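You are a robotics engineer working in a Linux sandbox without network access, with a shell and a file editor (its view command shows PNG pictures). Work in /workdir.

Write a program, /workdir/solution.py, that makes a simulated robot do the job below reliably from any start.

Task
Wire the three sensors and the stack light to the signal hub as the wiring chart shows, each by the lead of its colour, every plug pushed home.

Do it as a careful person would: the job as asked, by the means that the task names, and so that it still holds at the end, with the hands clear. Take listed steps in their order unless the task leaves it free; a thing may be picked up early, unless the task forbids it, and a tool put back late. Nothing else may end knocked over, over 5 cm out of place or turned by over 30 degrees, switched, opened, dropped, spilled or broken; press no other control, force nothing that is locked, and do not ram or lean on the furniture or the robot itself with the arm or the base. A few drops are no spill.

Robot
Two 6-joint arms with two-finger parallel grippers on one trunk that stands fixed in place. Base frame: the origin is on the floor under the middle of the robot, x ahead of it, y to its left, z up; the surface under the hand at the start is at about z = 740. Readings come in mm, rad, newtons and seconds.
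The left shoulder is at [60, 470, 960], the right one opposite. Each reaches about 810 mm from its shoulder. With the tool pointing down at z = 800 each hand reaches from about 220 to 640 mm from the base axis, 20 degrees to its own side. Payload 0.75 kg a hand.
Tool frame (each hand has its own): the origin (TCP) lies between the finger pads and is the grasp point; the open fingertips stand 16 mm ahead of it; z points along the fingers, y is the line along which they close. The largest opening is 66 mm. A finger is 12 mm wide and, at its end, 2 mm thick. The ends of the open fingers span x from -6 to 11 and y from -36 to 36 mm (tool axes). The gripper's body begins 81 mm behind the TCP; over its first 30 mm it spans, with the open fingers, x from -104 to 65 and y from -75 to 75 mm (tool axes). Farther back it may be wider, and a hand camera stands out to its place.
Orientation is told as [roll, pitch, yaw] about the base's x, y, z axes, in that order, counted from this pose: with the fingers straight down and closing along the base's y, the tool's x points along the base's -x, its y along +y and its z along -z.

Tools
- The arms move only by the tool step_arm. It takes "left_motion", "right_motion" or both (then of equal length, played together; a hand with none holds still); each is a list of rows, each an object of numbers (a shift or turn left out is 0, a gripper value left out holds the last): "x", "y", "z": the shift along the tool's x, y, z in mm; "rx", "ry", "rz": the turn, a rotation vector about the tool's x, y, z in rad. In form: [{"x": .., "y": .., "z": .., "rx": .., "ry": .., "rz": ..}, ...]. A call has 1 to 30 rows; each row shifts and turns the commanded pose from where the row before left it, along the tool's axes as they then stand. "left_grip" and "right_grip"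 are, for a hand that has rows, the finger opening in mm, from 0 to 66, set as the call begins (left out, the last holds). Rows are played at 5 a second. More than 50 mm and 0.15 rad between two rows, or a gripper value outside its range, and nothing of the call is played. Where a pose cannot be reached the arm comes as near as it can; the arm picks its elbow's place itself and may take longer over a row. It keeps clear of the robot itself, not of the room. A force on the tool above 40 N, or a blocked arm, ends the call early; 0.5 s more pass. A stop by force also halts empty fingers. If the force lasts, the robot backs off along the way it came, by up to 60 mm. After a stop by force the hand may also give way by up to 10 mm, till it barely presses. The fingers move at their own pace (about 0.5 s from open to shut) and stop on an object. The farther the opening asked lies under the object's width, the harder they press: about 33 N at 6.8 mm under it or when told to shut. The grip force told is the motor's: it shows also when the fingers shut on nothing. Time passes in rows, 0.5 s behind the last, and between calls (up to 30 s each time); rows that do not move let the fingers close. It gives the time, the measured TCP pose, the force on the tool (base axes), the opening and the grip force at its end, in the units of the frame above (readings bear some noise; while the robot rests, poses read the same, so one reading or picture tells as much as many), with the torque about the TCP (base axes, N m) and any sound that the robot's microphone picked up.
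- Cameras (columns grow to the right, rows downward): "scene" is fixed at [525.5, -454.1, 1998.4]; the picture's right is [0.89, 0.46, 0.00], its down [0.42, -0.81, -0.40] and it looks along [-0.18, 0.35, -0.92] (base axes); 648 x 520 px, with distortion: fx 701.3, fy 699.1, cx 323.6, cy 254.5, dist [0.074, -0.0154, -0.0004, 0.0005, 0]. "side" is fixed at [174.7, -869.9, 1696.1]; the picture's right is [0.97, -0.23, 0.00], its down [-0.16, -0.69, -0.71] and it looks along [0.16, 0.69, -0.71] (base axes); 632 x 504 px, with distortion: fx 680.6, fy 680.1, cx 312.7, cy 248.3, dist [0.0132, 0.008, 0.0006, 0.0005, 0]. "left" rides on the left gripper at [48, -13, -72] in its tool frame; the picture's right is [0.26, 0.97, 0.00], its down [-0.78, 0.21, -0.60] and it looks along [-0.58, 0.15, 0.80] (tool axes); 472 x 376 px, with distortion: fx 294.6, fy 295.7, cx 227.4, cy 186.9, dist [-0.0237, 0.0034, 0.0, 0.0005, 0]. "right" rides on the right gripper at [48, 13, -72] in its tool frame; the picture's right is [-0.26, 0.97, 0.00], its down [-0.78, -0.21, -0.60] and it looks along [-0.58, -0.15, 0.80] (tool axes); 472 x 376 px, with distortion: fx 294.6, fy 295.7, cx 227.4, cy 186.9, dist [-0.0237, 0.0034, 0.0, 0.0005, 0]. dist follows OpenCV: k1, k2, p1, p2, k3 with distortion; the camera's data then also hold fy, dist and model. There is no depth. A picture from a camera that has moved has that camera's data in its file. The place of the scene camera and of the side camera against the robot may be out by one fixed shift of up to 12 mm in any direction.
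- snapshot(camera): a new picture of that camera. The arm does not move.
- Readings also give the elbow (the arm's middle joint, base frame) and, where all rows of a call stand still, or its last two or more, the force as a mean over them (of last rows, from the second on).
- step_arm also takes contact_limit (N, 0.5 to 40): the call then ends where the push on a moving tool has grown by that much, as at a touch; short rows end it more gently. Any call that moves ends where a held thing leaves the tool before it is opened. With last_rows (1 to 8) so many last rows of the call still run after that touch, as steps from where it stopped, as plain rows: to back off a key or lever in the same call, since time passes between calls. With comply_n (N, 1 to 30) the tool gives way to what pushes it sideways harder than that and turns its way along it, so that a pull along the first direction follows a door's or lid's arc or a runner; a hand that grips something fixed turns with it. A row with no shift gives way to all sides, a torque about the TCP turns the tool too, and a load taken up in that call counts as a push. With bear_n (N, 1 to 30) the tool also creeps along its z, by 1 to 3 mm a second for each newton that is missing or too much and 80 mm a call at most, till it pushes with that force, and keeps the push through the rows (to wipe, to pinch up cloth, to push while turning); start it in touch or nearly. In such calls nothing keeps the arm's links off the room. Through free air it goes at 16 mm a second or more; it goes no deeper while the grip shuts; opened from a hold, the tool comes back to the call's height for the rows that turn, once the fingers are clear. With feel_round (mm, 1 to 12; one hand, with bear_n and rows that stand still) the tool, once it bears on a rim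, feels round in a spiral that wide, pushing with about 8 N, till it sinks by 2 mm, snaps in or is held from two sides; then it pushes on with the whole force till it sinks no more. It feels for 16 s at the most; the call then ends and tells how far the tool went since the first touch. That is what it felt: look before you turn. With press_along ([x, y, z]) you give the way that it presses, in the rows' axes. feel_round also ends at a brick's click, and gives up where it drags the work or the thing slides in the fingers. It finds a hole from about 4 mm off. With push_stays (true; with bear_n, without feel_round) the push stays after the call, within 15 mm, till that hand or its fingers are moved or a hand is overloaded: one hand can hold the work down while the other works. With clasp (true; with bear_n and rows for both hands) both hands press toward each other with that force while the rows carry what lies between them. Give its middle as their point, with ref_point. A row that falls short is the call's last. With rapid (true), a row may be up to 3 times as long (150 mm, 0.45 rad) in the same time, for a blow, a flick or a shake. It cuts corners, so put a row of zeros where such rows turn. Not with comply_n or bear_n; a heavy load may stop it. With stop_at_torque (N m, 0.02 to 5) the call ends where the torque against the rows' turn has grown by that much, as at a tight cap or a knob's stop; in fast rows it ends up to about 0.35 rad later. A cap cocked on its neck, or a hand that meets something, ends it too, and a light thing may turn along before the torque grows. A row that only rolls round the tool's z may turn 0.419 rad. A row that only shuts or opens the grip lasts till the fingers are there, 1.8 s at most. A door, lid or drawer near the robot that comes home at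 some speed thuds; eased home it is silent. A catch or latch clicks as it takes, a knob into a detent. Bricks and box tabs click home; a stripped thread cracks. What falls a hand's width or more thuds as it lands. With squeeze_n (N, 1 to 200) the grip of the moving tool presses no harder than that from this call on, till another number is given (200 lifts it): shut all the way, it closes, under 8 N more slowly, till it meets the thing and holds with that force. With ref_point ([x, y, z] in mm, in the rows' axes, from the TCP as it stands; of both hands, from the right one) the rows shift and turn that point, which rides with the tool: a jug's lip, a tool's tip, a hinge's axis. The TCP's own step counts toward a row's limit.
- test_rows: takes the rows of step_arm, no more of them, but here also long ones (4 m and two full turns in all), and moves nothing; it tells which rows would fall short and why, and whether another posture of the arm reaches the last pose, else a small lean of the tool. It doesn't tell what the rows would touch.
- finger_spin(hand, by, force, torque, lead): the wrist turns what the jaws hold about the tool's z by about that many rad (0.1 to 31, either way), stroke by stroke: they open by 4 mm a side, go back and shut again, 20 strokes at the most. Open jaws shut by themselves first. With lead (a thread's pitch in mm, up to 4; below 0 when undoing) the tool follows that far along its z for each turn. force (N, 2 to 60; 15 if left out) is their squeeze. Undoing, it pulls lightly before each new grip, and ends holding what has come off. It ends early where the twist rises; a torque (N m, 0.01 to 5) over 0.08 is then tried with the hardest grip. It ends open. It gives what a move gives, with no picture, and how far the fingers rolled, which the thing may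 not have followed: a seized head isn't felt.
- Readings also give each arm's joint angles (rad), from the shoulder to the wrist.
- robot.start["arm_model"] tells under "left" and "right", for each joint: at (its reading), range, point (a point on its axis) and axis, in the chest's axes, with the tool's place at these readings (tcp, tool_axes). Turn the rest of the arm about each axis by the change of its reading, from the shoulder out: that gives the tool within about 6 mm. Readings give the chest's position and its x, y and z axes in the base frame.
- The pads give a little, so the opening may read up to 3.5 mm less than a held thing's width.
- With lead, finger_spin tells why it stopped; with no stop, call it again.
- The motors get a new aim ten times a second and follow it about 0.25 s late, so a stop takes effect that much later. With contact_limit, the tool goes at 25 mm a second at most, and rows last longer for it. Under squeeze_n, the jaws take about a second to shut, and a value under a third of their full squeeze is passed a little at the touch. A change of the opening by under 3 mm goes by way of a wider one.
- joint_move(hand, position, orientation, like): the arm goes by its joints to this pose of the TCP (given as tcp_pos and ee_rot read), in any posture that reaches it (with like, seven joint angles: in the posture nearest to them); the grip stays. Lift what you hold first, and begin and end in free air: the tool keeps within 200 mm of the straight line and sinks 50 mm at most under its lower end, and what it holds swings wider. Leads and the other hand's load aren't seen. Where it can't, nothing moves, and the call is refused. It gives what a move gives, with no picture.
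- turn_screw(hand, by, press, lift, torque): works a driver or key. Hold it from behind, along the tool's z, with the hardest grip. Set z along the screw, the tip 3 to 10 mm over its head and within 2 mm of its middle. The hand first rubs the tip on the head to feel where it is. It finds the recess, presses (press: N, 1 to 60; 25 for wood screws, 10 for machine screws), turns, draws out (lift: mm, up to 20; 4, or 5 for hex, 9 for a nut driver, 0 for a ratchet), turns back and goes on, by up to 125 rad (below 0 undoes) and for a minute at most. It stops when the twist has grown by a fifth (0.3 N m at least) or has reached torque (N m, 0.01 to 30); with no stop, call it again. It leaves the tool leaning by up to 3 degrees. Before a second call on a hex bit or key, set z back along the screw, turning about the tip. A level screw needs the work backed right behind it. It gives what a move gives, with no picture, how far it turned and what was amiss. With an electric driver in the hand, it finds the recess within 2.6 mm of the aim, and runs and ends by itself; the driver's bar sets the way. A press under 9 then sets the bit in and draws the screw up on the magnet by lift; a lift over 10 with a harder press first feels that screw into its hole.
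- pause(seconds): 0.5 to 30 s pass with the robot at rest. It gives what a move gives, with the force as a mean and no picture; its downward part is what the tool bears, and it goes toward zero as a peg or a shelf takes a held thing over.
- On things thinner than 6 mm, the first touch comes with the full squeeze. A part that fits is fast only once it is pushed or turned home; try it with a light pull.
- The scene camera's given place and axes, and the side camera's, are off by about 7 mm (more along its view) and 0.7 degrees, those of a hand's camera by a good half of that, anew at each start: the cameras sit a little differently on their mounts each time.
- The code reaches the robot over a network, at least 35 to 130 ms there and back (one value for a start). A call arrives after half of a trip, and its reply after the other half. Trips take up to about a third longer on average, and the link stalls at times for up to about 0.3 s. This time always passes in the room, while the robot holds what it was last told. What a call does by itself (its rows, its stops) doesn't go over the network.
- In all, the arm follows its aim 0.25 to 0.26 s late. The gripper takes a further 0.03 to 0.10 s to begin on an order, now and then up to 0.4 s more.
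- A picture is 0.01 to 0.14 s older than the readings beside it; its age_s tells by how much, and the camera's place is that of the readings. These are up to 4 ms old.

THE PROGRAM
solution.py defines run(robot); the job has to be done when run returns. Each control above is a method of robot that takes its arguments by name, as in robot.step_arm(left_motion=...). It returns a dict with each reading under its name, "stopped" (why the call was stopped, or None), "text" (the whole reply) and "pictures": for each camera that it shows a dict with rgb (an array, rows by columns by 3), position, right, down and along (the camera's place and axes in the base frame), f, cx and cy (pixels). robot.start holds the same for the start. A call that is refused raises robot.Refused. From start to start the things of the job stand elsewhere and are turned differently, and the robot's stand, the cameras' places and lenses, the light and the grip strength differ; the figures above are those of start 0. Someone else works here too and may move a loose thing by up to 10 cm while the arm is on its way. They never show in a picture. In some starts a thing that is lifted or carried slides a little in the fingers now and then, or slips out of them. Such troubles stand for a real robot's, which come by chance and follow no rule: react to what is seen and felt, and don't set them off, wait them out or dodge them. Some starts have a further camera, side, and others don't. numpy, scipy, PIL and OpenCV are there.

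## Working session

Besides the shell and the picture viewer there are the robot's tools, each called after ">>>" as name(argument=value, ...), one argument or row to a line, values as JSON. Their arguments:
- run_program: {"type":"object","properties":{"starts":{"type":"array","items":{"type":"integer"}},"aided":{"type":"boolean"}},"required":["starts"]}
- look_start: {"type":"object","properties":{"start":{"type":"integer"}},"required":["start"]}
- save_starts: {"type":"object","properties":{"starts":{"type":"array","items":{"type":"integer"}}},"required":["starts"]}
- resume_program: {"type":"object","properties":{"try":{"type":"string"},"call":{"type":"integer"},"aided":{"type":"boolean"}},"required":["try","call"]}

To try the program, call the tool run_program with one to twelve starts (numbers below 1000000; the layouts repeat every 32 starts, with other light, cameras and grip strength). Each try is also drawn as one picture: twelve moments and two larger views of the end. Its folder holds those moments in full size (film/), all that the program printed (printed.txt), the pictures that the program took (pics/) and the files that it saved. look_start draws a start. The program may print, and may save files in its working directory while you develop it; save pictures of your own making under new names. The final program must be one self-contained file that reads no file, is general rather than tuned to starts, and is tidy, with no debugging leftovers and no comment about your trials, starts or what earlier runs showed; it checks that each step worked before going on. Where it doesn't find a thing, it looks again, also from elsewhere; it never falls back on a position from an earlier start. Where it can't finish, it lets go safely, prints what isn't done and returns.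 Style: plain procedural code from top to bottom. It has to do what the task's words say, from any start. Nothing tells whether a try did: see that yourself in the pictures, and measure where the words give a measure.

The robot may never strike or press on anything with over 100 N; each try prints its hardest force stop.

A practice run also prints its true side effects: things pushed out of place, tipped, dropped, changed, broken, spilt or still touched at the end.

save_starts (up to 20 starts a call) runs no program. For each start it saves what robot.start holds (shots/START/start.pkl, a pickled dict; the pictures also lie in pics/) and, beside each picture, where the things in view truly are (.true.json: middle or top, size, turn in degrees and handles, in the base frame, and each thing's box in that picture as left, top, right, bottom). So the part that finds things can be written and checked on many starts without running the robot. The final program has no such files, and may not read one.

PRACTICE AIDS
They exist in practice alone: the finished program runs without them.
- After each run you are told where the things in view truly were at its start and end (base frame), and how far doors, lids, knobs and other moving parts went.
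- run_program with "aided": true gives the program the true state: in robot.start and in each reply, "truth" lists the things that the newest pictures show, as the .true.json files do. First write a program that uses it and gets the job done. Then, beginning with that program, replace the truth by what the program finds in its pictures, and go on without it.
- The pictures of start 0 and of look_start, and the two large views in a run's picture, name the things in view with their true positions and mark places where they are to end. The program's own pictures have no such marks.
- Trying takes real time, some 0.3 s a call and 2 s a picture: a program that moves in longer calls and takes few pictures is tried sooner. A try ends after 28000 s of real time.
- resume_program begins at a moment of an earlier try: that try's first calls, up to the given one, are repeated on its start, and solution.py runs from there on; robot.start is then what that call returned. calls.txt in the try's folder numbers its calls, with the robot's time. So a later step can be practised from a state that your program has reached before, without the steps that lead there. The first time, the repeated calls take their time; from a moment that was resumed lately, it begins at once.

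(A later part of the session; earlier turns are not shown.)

```bash
cd /workdir && cat src/60_job.py
```

```text
# ---------------------------------------------------------------- handling one plug

NEAR = [(-230, 300), (-230, 180), (-230, 60), (-130, 60), (-130, 180), (-130, 300)]     # where the left hand looks from,
FAR = [(-130, 420), (-230, 420), (-310, 330), (-310, 130), (-230, -40), (-130, -40)]    # inward and left of the rig
RESTS = [110, 275, 200, 150, 150, 200, 270, 110]        # per socket, how far from the middle a lead's free end is laid
OTHER_RESTS = [(-25, 160, 90), (-5, 250, 80), (-40, 120, 60), (0, 200, -70)]    # inward, from the middle, and drag outward
HANG, FULL_HANG = 385, 445      # at these heights a lifted lead's free plug just touches the table, and hangs free
HANGS_BEHIND = 70               # how far behind the hand a lifted lead hangs
SNAG = 22                       # the pull, in N, at which a carried lead counts as caught
AIMS = [(0, 0.4), (0, 0.4), (0, 1.6), (1.3, 0.4), (-1.3, 0.4), (0, -0.9), (0, 2.8), (0, 0.4)]      # left of a socket and over it


def look_over(robot, hand, spots):
    """Views of the table from above some spots, given for the left hand."""
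    views = []
    for inward, left in spots if make_room_for(robot, hand) else []:
        pose = within_reach(hand, np.r_[on_rig(inward, SIDE[hand] * left, 240), rig["yaw"], -8, 0])
        if travel(robot, hand, pose, grip=66) or park(robot, hand) and travel(robot, hand, pose, grip=66):
            views.append(look(robot, hand))
    return views


def search(robot, colour, count, first):
    """Look over the table until so many loose plugs of a colour are well seen. Returns them, and the views."""
    views, plugs = [], []
    for hand, spots in product((first, HANDS[first == "left"]), (NEAR, FAR)):
        views += look_over(robot, hand, spots)
        plugs = loose_plugs(views, colour)[:count] if views else []
        if len(plugs) == count and any(len(showing(views, plug["place"])) > 2 for plug in plugs):
            break
    return plugs, views


def holds_plug(hand):
    return 10 < arms[hand]["gap"] < 15.5


def held_plug(hand, colour, view):
    """Note how the plug in a view sits between the fingers. Returns it in the tool frame, or None if it is gone."""
    arm, (place, axes) = arms[hand], view["tool"]
    taken = place + axes @ arm["taken"]["place"], axes @ arm["taken"]["along"]
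    plug = max((fit_plug([view], colour, *taken, np.array([4, 1, 0.5, 0.03, 0.4, 2]), 4, np.array([slid, 0, 0, 0, pitch, 0]))
                for slid, pitch in ((0, 0), (0, -0.3), (0, 0.3), (5, 0), (-5, 0))), key=lambda plug: plug["fit"])
    if plug["fit"] < 0.55 or not holds_plug(hand):
        return None
    held = in_hand(plug, place, axes)
    arm["plug"] = {"place": held["place"] * [1, 0.5, 1], "along": unit(held["along"] * [1, 0.3, 1])}
    return arm["plug"]


def close_on(robot, colour, plan):
    """Go down to a plug, following it with the camera, and shut the fingers. Returns whether they hold it."""
    hand, plug, pose, arm = plan["hand"], plan["plug"], plan["pose"], arms[plan["hand"]]
    planned = in_hand(plug, pose[:3], tool_axes(pose))["place"]
    if not make_room_for(robot, hand) or not travel(robot, hand, drawn_back(pose, 80), grip=OPENING):
        return False
    for distance in (25, 0):
        seen = fit_plug([look(robot, hand)], colour, plug["place"], plug["along"], np.array([3, 3, 1.5, 0.2, 0.07, 1]))
        pose = pose_for(seen["place"], planned, pose[3] + wrap(yaw_of(seen["along"]) - yaw_of(plug["along"])), *pose[4:])
        plug = seen
        if plug["fit"] < 0.55 or clearance(pose, hand_points(OPENING)) < -1:
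            return False
        if not move(robot, hand, drawn_back(pose, distance + 8), drawn_back(pose, distance), step=10):
            return False
    if arm["force"][2] > 8:
        move(robot, hand, shifted(pose_now(hand), 1.2 * UP))
    elif np.linalg.norm(tool_now(hand)[0] - pose[:3]) > 1.5:
        move(robot, hand, pose)
    set_grip(robot, hand, 0, 5)
    held = in_hand(plug, *tool_now(hand))
    arm["plug"] = arm["taken"] = {"place": held["place"] * [1, 0, 1], "along": unit(held["along"] * [1, 0, 1])}
    if not holds_plug(hand):
        let_go(robot, hand)
    return arm["plug"] is not None


def let_go(robot, hand):
    set_grip(robot, hand, OPENING)
    arms[hand]["plug"] = None
    move(robot, hand, drawn_back(pose_now(hand), 35), step=15)


def pick_up(robot, colour, plan, wary):
    """Take a loose plug and draw it clear of the row. Returns whether the hand holds it well; if wary, that means
    with no other lead lying across it."""
    hand, plug = plan["hand"], plan["plug"]
    if not close_on(robot, colour, plan):
        return False
    nearest = max(in_rig(plug["place"] + end * plug["along"])[0] for end in (-BOOT, TIP))
    pose = shifted(pose_now(hand), 4 * UP - np.clip(nearest + 55, 0, 55) * rig["axes"][:, 0])
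    move(robot, hand, pose, shifted(pose, 21 * UP), step=20)
    view = look(robot, hand)
    held, (place, axes) = held_plug(hand, colour, view), view["tool"]
    if held and np.linalg.norm(held["place"] - grip_point(15)) < 13:
        if not (wary and lies_under_cable(view, colour, {"place": place + axes @ held["place"], "along": axes @ held["along"]})):
            return True
    move(robot, hand, pose)
    let_go(robot, hand)
    return False


def put_down(robot, hand, socket):
    """Lay a held plug on the table and open the fingers: near a socket, or under the hand if its lead has caught."""
    arm, yaw, left = arms[hand], rig["yaw"], np.clip(SOCKETS[socket], -215, 215)
    if arm["stopped"]:
        yaw, left = pose_now(hand)[3], in_rig(tool_now(hand)[0])[1]
    tilt = np.clip(np.degrees(np.arctan2(arm["plug"]["along"][2], -arm["plug"]["along"][0])), -10, 35)
    for aside, inward in product(range(0, 280, 40), (-120, -140, -160)) if arm["gap"] > 2 else []:
        pose = pose_for(on_rig(inward, left + SIDE[hand] * aside, 12), arm["plug"]["place"], yaw, tilt)
        if easy(hand, pose) and travel(robot, hand, pose, 0 if arm["stopped"] else 120, step=18, contact_limit=SNAG) is not None:
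            break
    let_go(robot, hand)


def hanging_pose(hand, spot, yaw, height):
    """The pose from which a held lead hangs over a spot, or None. The hand leans away from its shoulder to reach high."""
    outward = np.radians(yaw_of(spot - arms[hand]["point"][1]) - yaw)
    for lean, lower in sorted(product(range(0, 41, 8), range(0, 200, 20)), key=sum):
        tilt, roll = lean * np.cos(outward), lean * np.sin(outward)
        pose = np.r_[spot + (HANGS_BEHIND - tilt / 2) * heading(yaw) + (height + tilt - lower) * UP, yaw, 15 + tilt, roll]
        if easy(hand, pose):
            return pose
    return None


def lay_out(robot, hand, socket, anew=False):
    """Lift the held lead till it hangs, turn its plug toward the row, and set its free end down at the socket's rest.
    Laid anew, it is lifted right off the table and set down at another place each time."""
    inward, aside, drag = OTHER_RESTS[rig["relaid"].count(socket) % len(OTHER_RESTS)] if anew else (0, RESTS[socket], 0)
    rig["relaid"] += [socket] * anew
    inward += max(-125, PLATE[0] + 120 - rig["origin"][0])
    yaw, side = pose_now(hand)[3], SIDE[hand_for(socket)]
    poses = [hanging_pose(hand, on_rig(inward, side * aside, 0), turned, FULL_HANG if anew else HANG)
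             for turned in np.linspace(yaw, rig["yaw"], int(abs(yaw - rig["yaw"]) / 40) + 2)[1:]]
    poses += [hanging_pose(hand, on_rig(inward - back, side * (aside + share * drag), 0), rig["yaw"], height)
              for back, share, height in ((0, 0, HANG), (35, 0.8, 330), (30, 1, 230))]
    poses = [pose for pose in poses if pose is not None]
    if len(poses) > 1 and travel(robot, hand, poses[0], step=20, contact_limit=SNAG):
        move(robot, hand, *poses[1:], step=20)


def along_socket(robot, hand, mouth, steps):
    """Drive the held plug along a socket's axis, by (depth, force) steps. Yields the depth reached and whether it clicked."""
    arm, inward = arms[hand], rig["axes"][:, 0]
    start, end = (joints_for(hand, shifted(mouth, depth * inward), arm["q"]) for depth in (0, PIN))
    for depth, force in steps if start is not None and end is not None else []:
        lead = arm["lag"][((end > start) == (force >= 0)).astype(int), range(6)]
        q = start + (end - start) * depth / PIN
        reply = play(robot, hand, [q + lead + push_lead(hand, q, force * inward)] * 2)
        yield (tool_now(hand)[0] - mouth[:3]) @ inward, "snap" in str(reply.get("heard"))
        if reply["stopped"]:
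            return


def relax(robot, hand):
    play(robot, hand, [arms[hand]["q"] + arms[hand]["lag"].mean(0)] * 2)


def push_home(robot, hand, mouth):
    """From just before a socket, push the held plug in until it clicks. Returns whether it did."""
    steps, clicked = [(2.5, 0), (6.5, 1), (11, 3), (PIN, 9), (PIN, 14), (PIN, 18), (PIN, 22), (PIN, 26), (PIN, 28)], False
    for (depth, click), least in zip(along_socket(robot, hand, mouth, steps), [-9, 2.2] + [4] * 7):
        if clicked or depth < least:
            break
        clicked = click
    relax(robot, hand)
    return clicked


def insert(robot, hand, colour, socket):
    """Bring the held plug to a socket, push it home and let go. Returns whether it is in."""
    inward, left, _ = rig["axes"].T
    mouth = entry_pose(hand, arms[hand]["plug"], socket)
    if mouth is None or not travel(robot, hand, shifted(mouth, -36 * inward), step=18, contact_limit=SNAG):
        return False
    for aside, up in AIMS:
        for distance in (22, 15, 8, 3):
            if distance in (22, 8):
                held = held_plug(hand, colour, look(robot, hand))
                mouth = held and entry_pose(hand, held, socket)
                if mouth is None or held["along"] @ arms[hand]["taken"]["along"] < np.cos(np.radians(20)):
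                    return False
                mouth = shifted(mouth, aside * left + up * UP)
            if not move(robot, hand, shifted(mouth, -distance * inward), step=2.5):
                return False
        if push_home(robot, hand, mouth):
            let_go(robot, hand)
            rig["filled"][socket] = colour
            return True
        if not pull_out(robot, hand, mouth):
            let_go(robot, hand)
            rig["filled"][socket] = colour
            return False
    return False


def pull_out(robot, hand, mouth):
    """Draw the held plug straight back from a socket. Returns whether it came."""
    steps = [(-2, -force) for force in (1, 6, 11, 16)]
    depth = (tool_now(hand)[0] - mouth[:3]) @ rig["axes"][:, 0]
    if depth > 3 and not any(depth < 1 for depth, _ in along_socket(robot, hand, mouth, [(depth / 2, -1)] + steps)):
        relax(robot, hand)
        return False
    move(robot, hand, *(shifted(mouth, -distance * rig["axes"][:, 0]) for distance in (10, 30)), step=10)
    return True


def deliver(robot, hand, colour, socket):
    """Put the held plug into a socket or, failing that, back on the table."""
    if not (holds_plug(hand) and insert(robot, hand, colour, socket)) and arms[hand]["plug"]:
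        put_down(robot, hand, socket)


def replug(robot, socket, lay_anew):
    """Take a plug out of its socket and push it home again, if asked with its lead laid out anew."""
    colour = rig["filled"].pop(socket)
    plan = plan_for_seated(socket)
    if plan and close_on(robot, colour, plan):
        hand = plan["hand"]
        if pull_out(robot, hand, shifted(pose_now(hand), -PIN * rig["axes"][:, 0])):
            if lay_anew:
                lay_out(robot, hand, socket, anew=True)
            deliver(robot, hand, colour, socket)
            return
        let_go(robot, hand)
    rig["filled"][socket] = colour


def press_home(robot, socket):
    """Take hold of the plug in a socket and push it once more, as a tug on its lead may have eased it out."""
    colour = rig["filled"].pop(socket)
    plan = plan_for_seated(socket)
    if plan and close_on(robot, colour, plan):
        hand = plan["hand"]
        list(along_socket(robot, hand, shifted(pose_now(hand), -PIN * rig["axes"][:, 0]), [(PIN, 8), (PIN + 1, 15), (PIN + 2, 20)]))
        relax(robot, hand)
        let_go(robot, hand)
    rig["filled"][socket] = colour


def plug_in(robot, colour, socket):
    """Put one of a lead's loose plugs into a socket. If the last loose one lies badly, lay the lead out anew first."""
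    tried = []
    for attempt in range(8):
        seated = [k for k, other in rig["filled"].items() if other == colour]
        plugs, views = search(robot, colour, 2 - len(seated), hand_for(socket))
        if stands_out(views, colour, socket) is not None:
            rig["filled"][socket] = colour
            return
        plan = plan_grasp(views, colour, plugs, socket, tried)
        if seated and (not plan or attempt < 6 and (plan["cost"] > 45 or len(tried) > 1)):
            replug(robot, seated[0], lay_anew=True)
            tried = []
        elif plan:
            tried.append(plan)
            if pick_up(robot, colour, plan, wary=attempt < 4):
                if not seated:
                    lay_out(robot, plan["hand"], socket)
                deliver(robot, plan["hand"], colour, socket)
        if socket in rig["filled"] or not plan and not seated and attempt:
            return


# ---------------------------------------------------------------- the job

def check_seats(robot):
    """Look at all the plugs that were put in, and forget those that are gone. Returns the sockets whose plugs stand out."""
    proud = []
    for hand in HANDS:
        sockets, views = [k for k in rig["filled"] if hand_for(k) == hand], []
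        for spots in (NEAR, FAR):
            if sockets:
                views += look_over(robot, hand, spots)
                out = {k: stands_out(views, rig["filled"][k], k) for k in sockets}
                proud += [k for k in sockets if out[k] is not None and out[k] > 1.7]
                sockets = [k for k in sockets if out[k] is None]
        for k in sockets:
            del rig["filled"][k]
    return proud


def wire(robot, wiring):
    """Plug the devices in, the inner ones first, and then the hub, the top leads first. Returns what is still to do."""
    colours = sorted(wiring, key=lambda colour: abs(SOCKETS[wiring[colour][0]]))
    steps = [(colour, wiring[colour][0]) for colour in colours] + [(colour, wiring[colour][1]) for colour in colours[::-1]]
    proud = []
    for _ in range(4):
        for socket in proud:
            replug(robot, socket, lay_anew=False)
        for colour, socket in steps:
            if socket not in rig["filled"]:
                plug_in(robot, colour, socket)
        for socket in sorted(rig["filled"], reverse=True):
            press_home(robot, socket)
        proud = check_seats(robot)
        undone = [(colour, socket) for colour, socket in steps if socket in proud or socket not in rig["filled"]]
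        if not undone:
            break
    return undone


def run(robot):
    set_up_arms(robot.start)
    for shift in ([0, 0, 0], [-25, 40, 30], [10, -30, 60]):
        wiring = survey(robot, shift)
        if wiring:
            break
    else:
        print("Nothing is wired: the sockets or the wiring chart could not be made out.")
        return
    undone = wire(robot, wiring)
    for hand in HANDS:
        park(robot, hand)
    for colour, socket in undone:
        print(f"Not done: the {colour} lead is not home in socket {socket + 1} from the left.")
    if not undone:
        print("All four leads are wired as the chart shows, and all eight plugs are home.")
```

```bash
cd /workdir && cat src/30_row.py src/40_plugs.py src/45_chart.py
```

```text
# ---------------------------------------------------------------- seeing the sockets

SOCKETS = np.array([245.0, 165, 75, 25, -25, -75, -165, -245])      # along the row of boxes, from left to right
HUB, DEVICES = [2, 3, 4, 5], [0, 1, 6, 7]
SOCKET_HEIGHT = 45.0


def roundness(image, scale):
    """For each pixel, the share of the brightness pattern within 13 mm that is made of rings around it."""
    span = np.arange(-int(13 / scale), int(13 / scale) + 1) * scale
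    radius = np.hypot(span, span[:, None])
    known = np.isfinite(image)
    image = np.sqrt(np.where(known, image, 0)).astype(np.float32)
    rings = [np.float32(np.maximum(1 - np.abs(radius - r) / 1.5, 0)) for r in np.arange(1.5, 12.1, 1.5)]
    means = np.array([cv2.filter2D(image, -1, ring / ring.sum()) for ring in rings])
    disc = sum(ring / ring.sum() for ring in rings) / len(rings)
    spread = cv2.filter2D(image ** 2, -1, disc) - means.mean(0) ** 2
    return means.var(0) / (spread + 0.05) * (cv2.filter2D(np.float32(known), -1, disc) > 0.98)


def facing_views(views, place, inward, least=0.45):
    return [view for view in views if unit(place - view["place"]) @ inward > least]


def find_row(views):
    """The middle of the row of sockets, the heading into them, and how round they look."""
    xs, ys = np.arange(360, 640, 2.0), np.arange(480, -480, -1.0)
    ahead = [view for view in views if view["axes"][0, 2] > 0.3]
    volume = np.array([roundness(blend(ahead, grey_of, np.array([x, ys[0], TABLE + SOCKET_HEIGHT + 22]), [0, -1, 0], -UP,
                                       (len(ys), 45)), 1.0)[13:-13] for x in xs], np.float32)
    scores = ndimage.maximum_filter(volume, (2, 3, 3))
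    best = -1, None, None
    for yaw in np.arange(-20, 20.1, 0.5):
        shifts = np.round(np.outer(SOCKETS, heading(yaw + 90)[:2]) / [-2, 1]).astype(int)
        total = sum(np.roll(scores, shift, (0, 2)) for shift in shifts)
        i, k, j = np.unravel_index(total.argmax(), total.shape)
        if total[i, k, j] > best[0]:
            best = total[i, k, j], np.array([xs[i], ys[j], TABLE + SOCKET_HEIGHT + 9 - k]), yaw
    return best[1], best[2], best[0] / len(SOCKETS)


def fit_socket(views, place, yaw, reach=5.0):
    """The place near a guess about which the views show rings best, and how round it looks."""
    inward, left = heading(yaw), heading(yaw + 90)
    views, scale = facing_views(views, place, inward), 0.5
    half = int((reach + 13) / scale)
    depths, volume = np.arange(-reach, reach + 0.1, scale), []
    for depth in depths:
        grid = place + depth * inward + half * scale * (left + UP), -scale * left, -scale * UP, (2 * half + 1,) * 2
        total, weights = 0, 1e-9
        for view in views:
            values, weight = on_plane(view, grey_of(view), *grid)
            if weight[half - 24:half + 25, half - 24:half + 25].min() > 0:
                total = total + weight[half, half] * roundness(np.where(weight > 0, values, np.nan), scale)
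                weights += weight[half, half]
        volume.append((np.zeros(grid[3]) + total / weights)[26:-26, 26:-26])
    volume = np.array(volume)
    peak = np.array(ndimage.center_of_mass(np.maximum(volume - 0.93 * volume.max(), 0) + 1e-12)) * scale - reach
    return place + peak @ np.array([inward, -UP, -left]), volume.max()


# ---------------------------------------------------------------- seeing plugs

RADIUS, HALF_BODY, BOOT, TIP = 7.2, 13.0, 23.0, 33.0    # a plug's coloured body; boot end and tip from its middle
PIN = 12.0                                              # how deep a plug goes in
ON_SIDE = np.arange(29) < 16                            # which points of a plug's outline lie on its long sides
PURITY = {"red": (0.30, 0.58), "yellow": (0.34, 0.58), "green": (0.02, 0.32), "blue": (0.02, 0.35)}


def excess(rgb, colour):
    r, g, b = np.moveaxis(np.asarray(rgb, np.float32), -1, 0)
    if colour == "yellow":
        return np.minimum(r, g) - b - np.maximum(0, np.abs(r - g) - 0.25 * r)
    return {"red": r - np.maximum(g, b), "green": g - np.maximum(r, b), "blue": b - np.maximum(r, g)}[colour]


def tint(rgb, colour):
    """How far pixels have a lead's colour, from 0 to 1."""
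    low, high = PURITY[colour]
    return np.clip((excess(rgb, colour) / (np.max(rgb, -1) + 8.0) - low) / (high - low), 0, 1)


def tint_of(view, colour):
    if colour not in view:
        view[colour] = tint(cv2.GaussianBlur(view["rgb"].astype(np.float32), (0, 0), 0.7), colour)
    return view[colour]


def spot_plugs(views, colour, height):
    """Rough places and directions of the plugs of a colour that lie about level at a height, the likeliest first."""
    corner = np.array([110, -560, height])
    grid = corner, [0, 2, 0], [2, 0, 0], (560, 265)
    coloured = blend(views, lambda view: tint_of(view, colour), *grid)
    cells = np.argwhere(cv2.blur(np.nan_to_num(coloured), (5, 5)) > 0.6)
    if not len(cells):
        return []
    light = blend(views, lambda view: view["rgb"].max(2), *grid)
    dark = 1 - np.clip(light / np.nanmedian(light) / 0.7, 0, 1)
    angles = np.radians(np.arange(0, 360, 10))

    def mean(image, along, across):
        s, v = (a.ravel() / 2 for a in np.meshgrid(along, across))
        steps = np.stack([np.outer(np.sin(angles), s) + np.outer(np.cos(angles), v),
                          np.outer(np.cos(angles), s) - np.outer(np.sin(angles), v)], -1)
        return sample(np.nan_to_num(image, nan=0.25), cells[:, None, None, ::-1] + steps).mean(-1)

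    body = [-10, -5, 0, 5, 10]
    score = (mean(coloured, body, [-5, 0, 5]) - mean(coloured, body, [-12, 12]) - mean(coloured, [18, 22, 28], [-3, 0, 3])
             - mean(coloured, [-18, -21], [-6, 0, 6]) + 0.4 * mean(dark, [-17, -20], [0]) - 0.4 * mean(dark, [17, 20], [-4, 0, 4]))
    plugs = []
    for k in np.argsort(-score.max(1)):
        place = corner + np.r_[2 * cells[k], 0]
        if score[k].max() > 0.5 and all(np.linalg.norm(place - other["place"]) > 14 for other in plugs):
            plugs.append({"place": place, "along": heading(10 * score[k].argmax()), "score": score[k].max()})
    return plugs


def plug_outline(view, place, along, from_behind):
    """Points where a plug's colour ends as a view sees it, and the directions in which it ends."""
    to_camera = view["place"] - place
    facing = unit(to_camera - to_camera @ along * along)
    across = np.cross(along, facing)
    graze = np.arccos(min(RADIUS / (to_camera @ facing), 0.9))
    side, arc = np.linspace(-10, 11, 8), np.radians(np.linspace(-45, 45, 5))
    s = np.r_[side, side, np.repeat([HALF_BODY, -HALF_BODY if from_behind else 0.4 - HALF_BODY, -BOOT], [5, 5, 3])][:, None]
    radius = np.repeat([RADIUS, 4.8 if from_behind else RADIUS, 2.5 if from_behind else 2.9], [21, 5, 3])[:, None]
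    angle = np.r_[np.full(8, graze), np.full(8, -graze), arc, arc, arc[1:4]][:, None]
    outward = np.cos(angle) * facing + np.sin(angle) * across
    points, on_side = place + s * along + radius * outward, ON_SIDE[:, None]
    pixels = project(view, points)
    normal = unit(project(view, points + 0.1 * np.where(on_side, along, np.cross(along, outward))) - pixels)[:, ::-1] * [1, -1]
    beyond = project(view, points + np.where(on_side, outward, np.repeat([1, -1, 1], [21, 5, 3])[:, None] * along))
    return pixels, normal * np.sign((normal * (beyond - pixels)).sum(1, keepdims=True))


def colour_edges(view, colour, pixels, normal, width):
    """Where a colour ends along the normals through some pixels; whether it clearly does; whether that is in sight."""
    steps = np.arange(-width - 3, width + 3, 0.25)
    lines = pixels[:, None] + steps[:, None] * normal[:, None]
    profile, free = sample(tint_of(view, colour), lines), sample(in_sight(view), lines) > 0.99
    drop = (profile[:, :-16] - profile[:, 16:]) * (free[:, :-16] & free[:, 16:]) * (1 - 0.3 * np.abs(steps[8:-8] / steps[0]))
    slope = ndimage.gaussian_filter1d(sample(view["rgb"], lines), 2.5, axis=1, order=1)
    slope = slope * (np.abs(steps - steps[8:-8][drop.argmax(1), None]) < 2.6)[..., None]
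    change = slope.sum(1, keepdims=True)
    slope = (slope * (change - 0.8 * change.mean(2, keepdims=True))).sum(2)
    peak = np.maximum(slope - 0.6 * slope.max(1, keepdims=True), 0) + 1e-9
    return pixels + (peak @ steps / peak.sum(1))[:, None] * normal, drop.max(1) > 0.22, free[:, len(steps) // 2]


def fit_plug(views, colour, place, along, spread, reach=5.0, start=np.zeros(6)):
    """Fit a plug's body to its outline in the views. Spread: how far it may be from the guess, along, across,
    upward (mm), in yaw and pitch (rad), and how many pixels its shaded sides may hide. The answer's "fit" is the
    share of the outline that agrees."""
    across = unit(np.cross(UP, along))
    frame = np.array([along, across, np.cross(along, across)])
    values, fit = start, 0.0

    def posed(values):
        return place + values[:3] @ frame, unit(np.r_[1, values[3:5]] @ frame)

    for width in reach * np.array([1, 0.7, 0.4, 0.25, 0.25]):
        edges, visible = [], 0
        for view in views:
            behind = (view["place"] - posed(values)[0]) @ posed(values)[1] < -22
            pixels, normal = plug_outline(view, *posed(values), behind)
            found, clear, free = colour_edges(view, colour, pixels, normal, width * view["lens"][0, 0] / np.linalg.norm(view["place"] - place))
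            edges.append((view, behind, found, normal, clear))
            visible += (free | clear).sum()

        def misses(values):
            return np.concatenate([[]] + [(((plug_outline(view, *posed(values), behind)[0] - found) * normal).sum(1) - values[5] * ON_SIDE)[clear]
                                   for view, behind, found, normal, clear in edges])

        values = least_squares(lambda v: np.r_[misses(v), 0.6 * v / spread], values, x_scale=[1, 1, 1, 0.05, 0.05, 1],
                               loss="soft_l1", f_scale=max(0.5, width / 2), max_nfev=8).x
        fit = (np.abs(misses(values)) < 1.5).sum() / max(visible, 12)
    place, along = posed(values)
    place[2] = max(place[2], rig["origin"][2] + 6.5)
    return {"place": place, "along": along, "fit": fit}


def showing(views, place):
    return [view for view in views if sample(in_sight(view), project(view, place[None]))[0] > 0.99]


def loose_plugs(views, colour):
    """The plugs of a colour that the views show and that are in no socket, the clearest first."""
    rough = sorted((plug for height in (7.5, 18, 32) for plug in spot_plugs(views, colour, rig["origin"][2] + height)),
                   key=lambda plug: -plug["score"])
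    taken = [seated_plug(socket)["place"] for socket in range(len(SOCKETS))]
    plugs = []
    for guess in rough:
        inward, left, _ = in_rig(guess["place"])
        on_bench = -310 < inward < (-8 if abs(left) < 285 else 90) and abs(left) < 460
        if not on_bench or any(np.linalg.norm(guess["place"] - place) < 16 for place in taken):
            continue
        plug = fit_plug(showing(views, guess["place"]), colour, guess["place"], guess["along"], np.array([4, 4, 4, 0.3, 0.15, 0.5]))
        if plug["fit"] > 0.6 and in_rig(plug["place"])[2] < 70 and all(np.linalg.norm(plug["place"] - place) > 13 for place in taken):
            plugs.append(plug)
            taken.append(plug["place"])
        taken.append(guess["place"])
    return sorted(plugs, key=lambda plug: -plug["fit"])


def lies_under_cable(view, colour, plug):
    """Whether a view shows another lead across a plug."""
    across = np.outer([-4, 0, 4], unit(np.cross(plug["along"], view["place"] - plug["place"])))
    pixels = project(view, plug["place"] + np.outer(np.arange(-12, 20, 1.5), plug["along"])[:, None] + across)
    return any(sample(tint_of(view, other), pixels).sum() > 5 for other in PURITY if other != colour)


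def seated_plug(socket):
    inward = rig["axes"][:, 0]
    return {"place": rig["sockets"][socket] - (TIP - PIN) * inward, "along": inward}


def stands_out(views, colour, socket):
    """How far a plug of this colour stands out of a socket beyond its seat; None if the views show none there."""
    home = seated_plug(socket)
    plug = max((fit_plug(showing(views, home["place"]), colour, home["place"] - out * home["along"], home["along"],
                         np.array([4, 1.5, 1.5, 0.03, 0.03, 1])) for out in (0, 5, 10)), key=lambda plug: plug["fit"])
    return (home["place"] - plug["place"]) @ home["along"] if plug["fit"] > 0.6 else None


# ---------------------------------------------------------------- reading the chart

LINE = 207              # how long a coloured line on the chart is
LABEL_SCALE = 1.8       # how much larger the chart's names and numbers are than those over the sockets


def chart_plane(points):
    """A point on the chart that leans behind the boxes, and its directions to the right and downward; or None."""
    local = in_rig(points)
    points = points[(local[:, 0] > 85) & (np.abs(local[:, 1]) < 480) & (local[:, 2] > 25)]
    best, random = np.zeros(len(points), bool), np.random.default_rng(0)
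    for a, b, c in points[random.integers(len(points), size=(1500, 3))] if len(points) else []:
        normal = unit(np.cross(b - a, c - a))
        near = np.abs((points - a) @ normal) < 3
        if 0.25 < abs(normal[2]) < 0.9 and near.sum() > best.sum():
            best = near
    if best.sum() < 20:
        return None
    middle = points[best].mean(0)
    normal = np.linalg.svd(points[best] - middle, full_matrices=False)[2][2]
    right = unit(np.cross(UP, normal * np.sign(normal[2])))
    return middle, right, np.cross(right, normal * np.sign(normal[2]))


def label_of(views, socket, width):
    """What is written over a socket, at the size that it has on the chart."""
    inward, left, _ = rig["axes"].T
    place, size = rig["sockets"][socket] + 22 * UP, np.array([width, 30])
    corner = place + (size - 1) / 2 / LABEL_SCALE @ [left, UP]
    return np.nan_to_num(blend(facing_views(views, place, inward), grey_of, corner, -left / LABEL_SCALE, -UP / LABEL_SCALE, tuple(size)))


def best_pairing(likeness):
    """The column for each row, and by how much that pairing beats the next best."""
    pairings = sorted(permutations(range(len(likeness))), key=lambda order: -np.trace(likeness[:, order]))
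    return pairings[0], np.trace(likeness[:, pairings[0]]) - np.trace(likeness[:, pairings[1]])


def read_chart(views, points):
    """For each colour of lead, the sockets whose labels stand at the two ends of its line. None if that is not clear."""
    plane = chart_plane(points)
    if plane is None:
        return None
    middle, right, down = plane
    high = [view for view in views if in_rig(view["place"])[2] > 200]
    chart = np.float32(np.nan_to_num(blend(high, lambda view: view["rgb"], middle - 400 * right - 220 * down, right, down, (800, 440))))
    lines = []
    for colour in PURITY:
        band = cv2.blur(tint(chart, colour), (LINE, 5))
        lines.append((band - np.maximum(np.roll(band, 11, 0), np.roll(band, -11, 0)))[60:-60, 230:-230])
    column = sum(line.max(0) for line in lines).argmax()
    if min(line[:, column].max() for line in lines) < 0.2:
        return None
    rows, grey, ends = [line[:, column].argmax() + 60 - 9 for line in lines], chart.mean(2), []
    for sockets, aside, width in ((DEVICES, -LINE // 2 - 55, 96), (HUB, LINE // 2 + 25, 30)):
        fields = [cv2.getRectSubPix(grey, (width + 24, 42), (float(column + 230 + aside), float(row))) for row in rows]
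        labels = [cv2.GaussianBlur(np.float32(label_of(views, socket, width)), (0, 0), 1) for socket in sockets]
        likeness = np.array([[cv2.matchTemplate(field, label, cv2.TM_CCOEFF_NORMED).max() for label in labels] for field in fields])
        order, margin = best_pairing(likeness)
        if margin < 0.12:
            return None
        ends.append([sockets[k] for k in order])
    return dict(zip(PURITY, zip(*ends)))


def find_lamp(views):
    """The socket of the box that carries the stack light, found by the light's red top."""
    tops = np.array([on_rig(27, SOCKETS[socket], 183) for socket in DEVICES])
    return DEVICES[sum(sample(tint_of(view, "red"), project(view, tops)) for view in views).argmax()]
```

```bash
cd /workdir && cat src/50_plan.py src/55_survey.py; cat dev/rec.py; cat lg.sh; cat t17.py
```

```text
# ---------------------------------------------------------------- keeping clear

OPENING = 26.0          # of the fingers, on their way to a plug
PARKED = [200, 430, 1030, 0, 0, 0]
PLATE = 178.0, 840.0    # how far forward and how high the robot's base plate reaches, with a margin
DETOURS = [(0, 0), (40, 0), (0, 50), (40, 50), (90, 0), (90, 60), (150, 0), (150, 80), (90, 140)]      # up and back
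rig = {}                # the row of boxes: origin on the table, axes, yaw, sockets, the lamp's socket, filled sockets


def block(low, high):
    """Points that fill a box."""
    return np.stack(np.meshgrid(*[np.linspace(a, b, int((b - a) / 14) + 2) for a, b in zip(low, high)]), -1).reshape(-1, 3)


HAND_BODY = np.vstack([block([-27, -78, -115], [27, 78, -65]), block([-108, -28, -152], [-27, 28, -95]),
                       block([27, -35, -115], [68, 35, -58]), block([-38, -38, -270], [38, 38, -115])])
BETWEEN_FINGERS = np.stack(np.meshgrid(np.arange(-3, 12, 2.5), np.arange(-17.5, 18, 2.5), np.arange(-40, 15, 3)), -1).reshape(-1, 3)


def hand_points(gap):
    """Points on the hand, tool frame."""
    shares = np.linspace(0, 1, 9)[:, None, None]
    finger = (1 - shares) * FINGER[:4] + shares * np.array([[23, 7, -57], [-28, 8, -57], [23, 30, -57], [-28, 25, -57]])
    finger = finger.reshape(-1, 3) + [0, gap / 2, 0]
    return np.vstack([finger, finger * [1, -1, 1], HAND_BODY])


def obstacles():
    """Boxes to keep out of, as lowest and highest corners in the rig's axes."""
    lamp = SOCKETS[rig["lamp"]]
    boxes = [[0, -277, 0, 65, 277, 82], [5, lamp - 22, 0, 50, lamp + 22, 212], [105, -450, 0, 450, 450, 275]]
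    boxes += [[6, SOCKETS[k] - 32, 0, 55, SOCKETS[k] + 32, 122] for k in DEVICES]
    boxes += [[-48, SOCKETS[k] - 8, 37, 0, SOCKETS[k] + 8, 53] for k in rig["filled"]]
    return np.array(boxes, float).reshape(-1, 2, 3)


def clearance(pose, points):
    """How far points on a hand at this pose stay from the rig and the base plate, and the hand's body from the table."""
    places = pose[:3] + points @ tool_axes(pose).T
    local, boxes = in_rig(places), obstacles()
    outside = np.maximum(boxes[:, None, 0] - local, local - boxes[:, None, 1]).max(2)
    return min(outside.min(), (places[:, ::2] - PLATE).max(1).min(), local[points[:, 2] < -50, 2].min() - 15)


def way_is_clear(poses, points):
    least = min(0.5, clearance(poses[0], points) - 1)
    for start, end in zip(poses, poses[1:]):
        count = int(max(np.linalg.norm((end - start)[:3]) / 12, np.linalg.norm((end - start)[3:]) / 5)) + 2
        if any(clearance(pose, points) < least for pose in np.linspace(start, end, count)[1:]):
            return False
    return True


def pose_for(place, grip_point, yaw, tilt, roll=0.0):
    """The pose that brings a point of the tool frame to a place."""
    pose = np.r_[place, yaw, tilt, roll]
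    pose[:3] -= tool_axes(pose) @ grip_point
    return pose


def shifted(pose, shift):
    return pose + np.r_[shift, 0, 0, 0]


def drawn_back(pose, distance):
    return shifted(pose, -distance * tool_axes(pose)[:, 2])


def in_rig(place):
    return (place - rig["origin"]) @ rig["axes"]


def on_rig(inward, left, up):
    return rig["origin"] + rig["axes"] @ [inward, left, up]


def within_reach(hand, pose):
    """The nearest pose to a high one that the hand reaches: lower, or more to its own side."""
    for lower, aside in sorted(((a, b) for a in range(0, 160, 25) for b in range(0, 260, 25)), key=lambda c: c[0] ** 2 + 2 * c[1] ** 2):
        near = shifted(pose, [0, SIDE[hand] * aside, -lower])
        if joints_for(hand, shifted(near, [5, -8 * SIDE[hand], 10])) is not None:
            return near
    return pose


def travel(robot, hand, goal, height=120, **options):
    """Go to a pose over the leads and round the rig.
    Returns True when there, False if stopped on the way, and None if there is no way."""
    here, arm, inward = pose_now(hand), arms[hand], rig["axes"][:, 0]
    points = hand_points(max(arm["gap"], options.get("grip", 0)))
    if arm.get("plug"):
        points = np.vstack([points, arm["plug"]["place"] + np.outer([-BOOT, HALF_BODY, TIP + 8], arm["plug"]["along"])])
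    for retreat, (rise, back) in product((0, 40), DETOURS):
        start = shifted(here, -retreat * inward)
        over = [shifted(pose, max(0, rig["origin"][2] + height + rise - pose[2]) * UP - back * inward) for pose in (start, goal)]
        for corners in (over, [within_reach(hand, pose) for pose in np.linspace(*over, 3)]):
            way = [start] * (retreat > 0) + [*corners, goal]
            there = move(robot, hand, *way, **options) if way_is_clear([here, *way], points) else None
            if there is not None:
                return there
    return None


def park(robot, hand):
    """Take a hand out of the way, to its own side."""
    pose = mirrored(hand, PARKED)
    if np.linalg.norm(tool_now(hand)[0] - pose[:3]) < 60 or travel(robot, hand, pose):
        return True
    for _ in range(8):
        if in_rig(tool_now(hand)[0])[2] < 240:
            move(robot, hand, shifted(pose_now(hand), [0, 15 * SIDE[hand], 30]))
    return travel(robot, hand, pose) or in_rig(tool_now(hand)[0])[2] > 220 and not play(robot, hand, [joints_for(hand, pose)])["stopped"]


def make_room_for(robot, hand):
    return park(robot, HANDS[hand == "left"])


def hand_for(socket):
    return "left" if SOCKETS[socket] > 0 else "right"


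def grip_point(tilt, roll=0.0):
    """Where a plug's axis crosses the pads when the fingertips stand just over the table, tool frame."""
    tilt, roll = np.radians([abs(tilt), abs(roll)])
    return np.array([3.5, 0, 16 - ((6.5 - 7 * np.sin(roll)) / np.cos(roll) - 4.8 * np.sin(tilt)) / np.cos(tilt)])


def grasp_pose(hand, plug, lean, grip_at, skew, roll):
    """The pose that takes a plug so far from its middle, with the hand leaning along it, turned askew and rolled by
    some degrees, and the room that it leaves. None if there is no such pose."""
    tilt, points = lean + np.degrees(np.arcsin(plug["along"][2])), hand_points(OPENING)
    pose = pose_for(plug["place"] + grip_at * plug["along"], grip_point(tilt, roll), yaw_of(plug["along"]) + skew, tilt, roll)
    room = clearance(pose, points)
    if room > 2:
        room = min(room, *(clearance(drawn_back(pose, distance), points) for distance in (30, 80)))
    for turned in (pose, pose - [0, 0, 0, SIDE[hand] * 360, 0, 0]) if room > 2 else []:
        if abs(turned[3]) < 250 and easy(hand, turned) and easy(hand, drawn_back(turned, 80)):
            return turned, room
    return None


def entry_pose(hand, held, socket):
    """The pose that puts a held plug's tip at a socket's mouth, or None if the hand cannot push it home."""
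    inward, tilt = rig["axes"][:, 0], np.degrees(np.arctan2(held["along"][2], -held["along"][0]))
    for roll in np.outer([0, 15, 30, 40, 50], [1, -1]).ravel()[1:] * -np.sign(SOCKETS[socket]):
        pose = pose_for(rig["sockets"][socket], held["place"] + TIP * held["along"], rig["yaw"], tilt, roll)
        ends = shifted(pose, -45 * inward), shifted(pose, (PIN + 1) * inward)
        if all(clearance(p, hand_points(OPENING)) > 1.5 and joints_for(hand, p) is not None for p in ends):
            return pose
    return None


def in_hand(plug, place, axes):
    return {"place": axes.T @ (plug["place"] - place), "along": axes.T @ plug["along"]}


def cable_in_the_way(views, colour, plug, pose):
    """At how many points between and under the open fingers all views show a lead, other than the plug itself."""
    points, count = pose[:3] + BETWEEN_FINGERS @ tool_axes(pose).T, 0
    for other in PURITY:
        agreed, seen = np.ones(len(points)), np.zeros(len(points))
        for view in views:
            pixels = project(view, points)
            free = sample(in_sight(view), pixels) > 0.99
            if other == colour:
                sight = unit(points - view["place"])
                body = plug["place"] + np.outer([-12, -6, 0, 6, 12], plug["along"]) - view["place"]
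                free &= (np.linalg.norm(np.cross(sight[:, None], body), axis=2).min(1) > 10.5) & (np.abs(BETWEEN_FINGERS[:, 1]) > 9)
            agreed = np.where(free, np.minimum(agreed, sample(tint_of(view, other), pixels)), agreed)
            seen += free
        count += ((agreed > 0.4) & (seen >= 2)).sum()
    return count


def plan_grasp(views, colour, plugs, socket, tried):
    """The best way to take one of the plugs: if possible clear of cables, so that it can go into the socket,
    and unlike the ways already tried."""
    choices = HANDS, (15, 22, 8, 30, 0, -10, -20, -30), (-3, 3, -7), (0, 7, -7, 14, -14), (0, 10, -10, 18, -18)
    ways = [(abs(lean - 15) / 4 + abs(grip_at + 3) / 2 + abs(skew) / 3 + abs(roll) / 2 + 4 * rank + 6 * (hand != hand_for(socket)),
             hand, plug, lean, grip_at, skew, roll)
            for rank, plug in enumerate(sorted(plugs, key=lambda plug: abs(in_rig(plug["place"])[1])))
            for hand, lean, grip_at, skew, roll in product(*choices) if not (skew and roll)]
    best = None
    for cost, hand, plug, *way in sorted(ways, key=lambda way: way[0]):
        if best and cost >= best["cost"]:
            break
        found = grasp_pose(hand, plug, *way)
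        if found:
            pose, room = found
            cost += max(0, 6 - room) * 1.5 + min(cable_in_the_way(views, colour, plug, pose) / 1.5, 60)
            cost += sum(12 / (1 + np.linalg.norm(pose - plan["pose"]) / 15) for plan in tried if plan["hand"] == hand)
            if not best or cost < best["cost"]:
                cost += 25 * (entry_pose(hand, in_hand(plug, pose[:3], tool_axes(pose)), socket) is None)
            if not best or cost < best["cost"]:
                best = {"hand": hand, "plug": plug, "pose": pose, "cost": cost}
    return best


def plan_for_seated(socket):
    """How to take hold of the plug in a socket, or None."""
    plug, along = seated_plug(socket), np.array([-np.cos(np.radians(15)), 0, np.sin(np.radians(15))])
    for hand in sorted(HANDS, key=lambda hand: hand != hand_for(socket)):
        mouth = entry_pose(hand, {"place": grip_point(15) + 3 * along, "along": along}, socket)
        if mouth is not None:
            return {"hand": hand, "plug": plug, "pose": shifted(mouth, PIN * plug["along"])}
    return None


# ---------------------------------------------------------------- the survey

HIGH_VIEWS = [[270, 0, 1020, 0, 0, 0], [270, 150, 1020, 0, 0, 0], [270, 300, 1020, 0, 0, 0], [300, 300, 940, -20, 15, 0],
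              [300, 180, 940, 15, 25, 0], [300, 50, 940, -10, 30, 0], [310, -40, 920, 10, 5, 0], [310, 80, 890, 0, 20, 25],
              [310, 200, 890, 0, 10, -25], [310, 260, 890, -30, 30, 0], [310, 300, 990, -70, 10, 0],
              [330, 100, 990, -130, 0, 0], [330, 100, 990, 60, 0, 0]]       # for the left hand; mirrored for the right


def mirrored(hand, pose):
    return np.array(pose, float) * [1, SIDE[hand], 1, SIDE[hand], 1, SIDE[hand]]


def set_rig(sockets):
    left = unit(SOCKETS @ (sockets - sockets.mean(0)) * [1, 1, 0])
    inward = np.cross(left, UP)
    rig.update(sockets=sockets, origin=sockets.mean(0) - SOCKET_HEIGHT * UP, axes=np.array([inward, left, UP]).T, yaw=yaw_of(inward))


def look_from_above(robot, shift):
    """Views of the whole bench from both hands, their usual places shifted somewhat."""
    views = []
    move(robot, "left", mirrored("left", PARKED))
    for hand in ("right", "left"):
        for pose in HIGH_VIEWS:
            if move(robot, hand, mirrored(hand, shifted(pose, shift))):
                views.append(look(robot, hand))
        move(robot, hand, mirrored(hand, PARKED))
    return views


def look_at_sockets(robot):
    """Close views of each socket, by the hand that will serve it."""
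    views, inward = [], rig["axes"][:, 0]
    for hand, sockets in (("right", (4, 5, 6, 7)), ("left", (3, 2, 1, 0))):
        height = 110
        for k in sockets:
            for back, up, tilt in ((85, 60, 20), (75, 18, 42))[::1 if k % 2 else -1]:
                poses = [np.r_[rig["sockets"][k] - (back + more) * inward + up * UP, rig["yaw"], tilt, -SIDE[hand] * roll]
                         for more, roll in ((0, 0), (0, 15), (25, 25))]
                if any(travel(robot, hand, pose, height) for pose in poses):
                    views.append(look(robot, hand))
                    height = 0
        park(robot, hand)
    return views


def survey(robot, shift):
    """Calibrate the hands, find the sockets and read the chart. Returns the wiring, or None if something is unclear."""
    views = look_from_above(robot, shift)
    if min(calibrate(views)[0].values()) < 200:
        return None
    middle, yaw, likeness = find_row(views)
    if likeness < 0.5:
        return None
    set_rig(middle + np.outer(SOCKETS, heading(yaw + 90)))
    rig.update(lamp=find_lamp(views), filled={}, relaid=[])
    views += look_at_sockets(robot)
    points = calibrate(views)[1]
    places, likeness = zip(*(fit_socket(views, place, yaw) for place in rig["sockets"]))
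    if min(likeness) < 0.4:
        return None
    set_rig(np.array(places))
    return read_chart(views, points)

# ---- development only
import pickle as _pk, time as _tm, traceback as _tb, os as _os
np.set_printoptions(precision=1,suppress=True,linewidth=250)
_LOG=[];_TXT=[];_REPLAY=globals().get('_REPLAY')
def _say(*a):
    _TXT.append('[%d] '%(len(_LOG)-1)+' '.join(str(x) for x in a))
    if globals().get('_ECHO'):print(_TXT[-1])
def _dec(o):
    o=dict(o)
    if 'pictures' in o: o['pictures']={c:{**p,'rgb':cv2.imdecode(p['rgb'],1) if p['rgb'].ndim<3 else p['rgb']} for c,p in o['pictures'].items()}
    return o
class _End(BaseException):pass
class _Rec:
    def __init__(s,r):
        s.r=r;s.old=_pk.load(open(_REPLAY[0],'rb'))[:_REPLAY[1]+1] if _REPLAY else []
        s.start=s.old[0][2] if s.old else r.start; s.Refused=r.Refused if r else KeyError; _LOG.append(('start',{},s.start))
    def __getattr__(s,n):
        def f(**k):
            if len(_LOG)<len(s.old):
                e=s.old[len(_LOG)];_LOG.append(e)
                if e[0]!=n: raise RuntimeError('replay diverged at %d'%len(_LOG))
                return _dec(e[2])
            if s.r is None: raise _End()
            out=getattr(s.r,n)(**k)
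            o=dict(out)
            if 'pictures' in o: o['pictures']={c:{**p,'rgb':cv2.imencode('.png',np.ascontiguousarray(p['rgb']))[1]} for c,p in o['pictures'].items()}
            _LOG.append((n,k,o))
            if o.get('stopped') or o.get('heard'):_say('   !!',o.get('stopped'),o.get('heard'))
            return out
        return f
def _f(x):
    if isinstance(x,dict) and 'along' in x and 'place' in x:
        a=x['along'];tool=np.linalg.norm(x['place'])<60
        return '<%s %s%s>'%((x['place'] if tool else in_rig(x['place'])),'pitch %.1f'%np.degrees(np.arctan2(a[2],-a[0])) if tool else 'yaw %.0f pitch %.0f'%(np.degrees(np.arctan2(a[1],a[0])),np.degrees(np.arcsin(a[2]))),' fit %.2f'%x['fit'] if 'fit' in x else '')
    if isinstance(x,dict) and 'cost' in x:return '{%s %s yaw %d tilt %d r%d cost %.1f}'%(x['hand'],_f(x['plug']),x['pose'][3],x['pose'][4],x['pose'][5],x['cost'])
    if isinstance(x,dict) and 'pose' in x:return '{%s %s}'%(x['hand'],x['pose'])
    if isinstance(x,np.ndarray) and x.size>20:return str(x.shape)
    if isinstance(x,dict) and 'rgb' in x:return 'view'
    if isinstance(x,dict) and 'text' in x:return 'reply'
    if isinstance(x,(list,tuple)):return '%d views'%len(x) if x and isinstance(x[0],dict) and 'rgb' in x[0] else '['+', '.join(map(_f,x))+']'
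    if isinstance(x,_Rec):return ''
    if isinstance(x,(float,np.floating)):return '%.2f'%x
    return str(x)
def _wrap(n,when=None):
    if n not in globals():return
    g=globals()[n]
    def w(*a,**k):
        r=g(*a,**k)
        if when is None or when(r):_say(n,*map(_f,a),'->',_f(r))
        return r
    globals()[n]=w
for _n in 'calibrate find_row read_chart search held_plug pick_up push_home insert put_down plug_in plan_grasp replug press_home pull_out survey'.split():_wrap(_n)
for _n in 'travel close_on'.split():_wrap(_n,lambda r:not r)
_wrap('stands_out',lambda r:r is not None)
_plug_in=plug_in
def plug_in(robot,*a):
    r=_plug_in(robot,*a);_say('cpu %.0f'%_tm.process_time());return r
_play=play
def play(robot,hand,commands,*a,**k):
    r=_play(robot,hand,commands,*a,**k)
    if 'sockets' in rig and arms[hand].get('plug'):
        p,x=tool_now(hand);t=p+x@(arms[hand]['plug']['place']+TIP*arms[hand]['plug']['along']);d=min(((t-s)@rig['axes'] for s in rig['sockets']),key=np.linalg.norm)
        if np.linalg.norm(d)<16:_say('      tip',d,'F',arms[hand]['force'],'gap',arms[hand]['gap'])
    return r
_run=run
def run(robot):
    t=_tm.time()
    try: _run(_Rec(robot))
    except _End: pass
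    except Exception: _say(_tb.format_exc());print(_tb.format_exc()[-600:])
    finally:
        if robot is not None:
            _pk.dump(_LOG,open('rec.pkl','wb'));import resource;_say('rss',resource.getrusage(0).ru_maxrss//1000,'cpu',_tm.process_time());open('log.txt','w').write('\n'.join(_TXT)+'\n');_pk.dump((arms,rig),open('state.pkl','wb'));print('real %.0f s'%(_tm.time()-t),rig.get('filled'))
# compact log: run [width]
grep -v "plug_in.*None\|press_home\|tip \[\|held_plug.*<\|cpu [0-9]*$\|None snap\|push_home.*True\|insert.*True\|pick_up.*True\|calibrate\|find_row\|read_chart\|survey.*{\|pull_out.*True\|plug_in.*True" runs/$1/log.txt | python3 -c "
import sys,re
out=[];seat=[]
for l in sys.stdin:
    l=l.rstrip()
    m=re.search(r'stands_out.* (\d) -> (\S+)',l)
    if m: seat.append(m[1]+':'+m[2][:4]);continue
    if seat: out.append('seats '+' '.join(seat));seat=[]
    l=re.sub(r'plan_grasp.*->','plan',l);l=re.sub(r'push_home.*False','miss',l);l=re.sub(r'\(the readings.*|; the commanded pose is now the measured one','',l)
    l=re.sub(r'(-?\d+)\.\d*(?=[ \]])',r'\1',re.sub(r'fit 0\.','f',re.sub(r'fit 1.00','f100',l)));l=re.sub(r' +',' ',l).replace('[ ','[').replace(' pitch ',' p').replace(' yaw ',' y').replace(' views','v')
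    l=re.sub(r'\[\d+\] plan \{(\w)\w+ <.*> ',r'plan \1 ',l)
    if l.startswith('plan') or l.endswith('miss') or 'TRUE' in l: out[-1]+=' | '+re.sub(r'^\[\d+\] ','',l)
    else: out.append(l)
print('\n'.join(x[:${2:-260}] for x in out))"
from t_lib import *
import re
for r in sorted(glob.glob(f'runs/{sys.argv[1]}*')):
    R=use(r[5:]);o=[]
    for l in open(r+'/log.txt'):
        m=re.match(r'\[(\d+)\] press_home +(\d)',l)
        if m:
            i=int(m[1]);h=hand_for(int(m[2]));f=[];d=[]
            for j in range(i-6,i-2):
                if R[j][0]=='step_arm':
                    take_readings(R[j][2]);f.append(-round(arms[h]['force']@rig['axes'][:,0]));d.append(in_rig(tool_now(h)[0])[0])
            o.append('%s:%s %.1f'%(m[2],'/'.join(map(str,f[1:])),d[-1]-d[0]))
    print(r[9:],' '.join(o))
```

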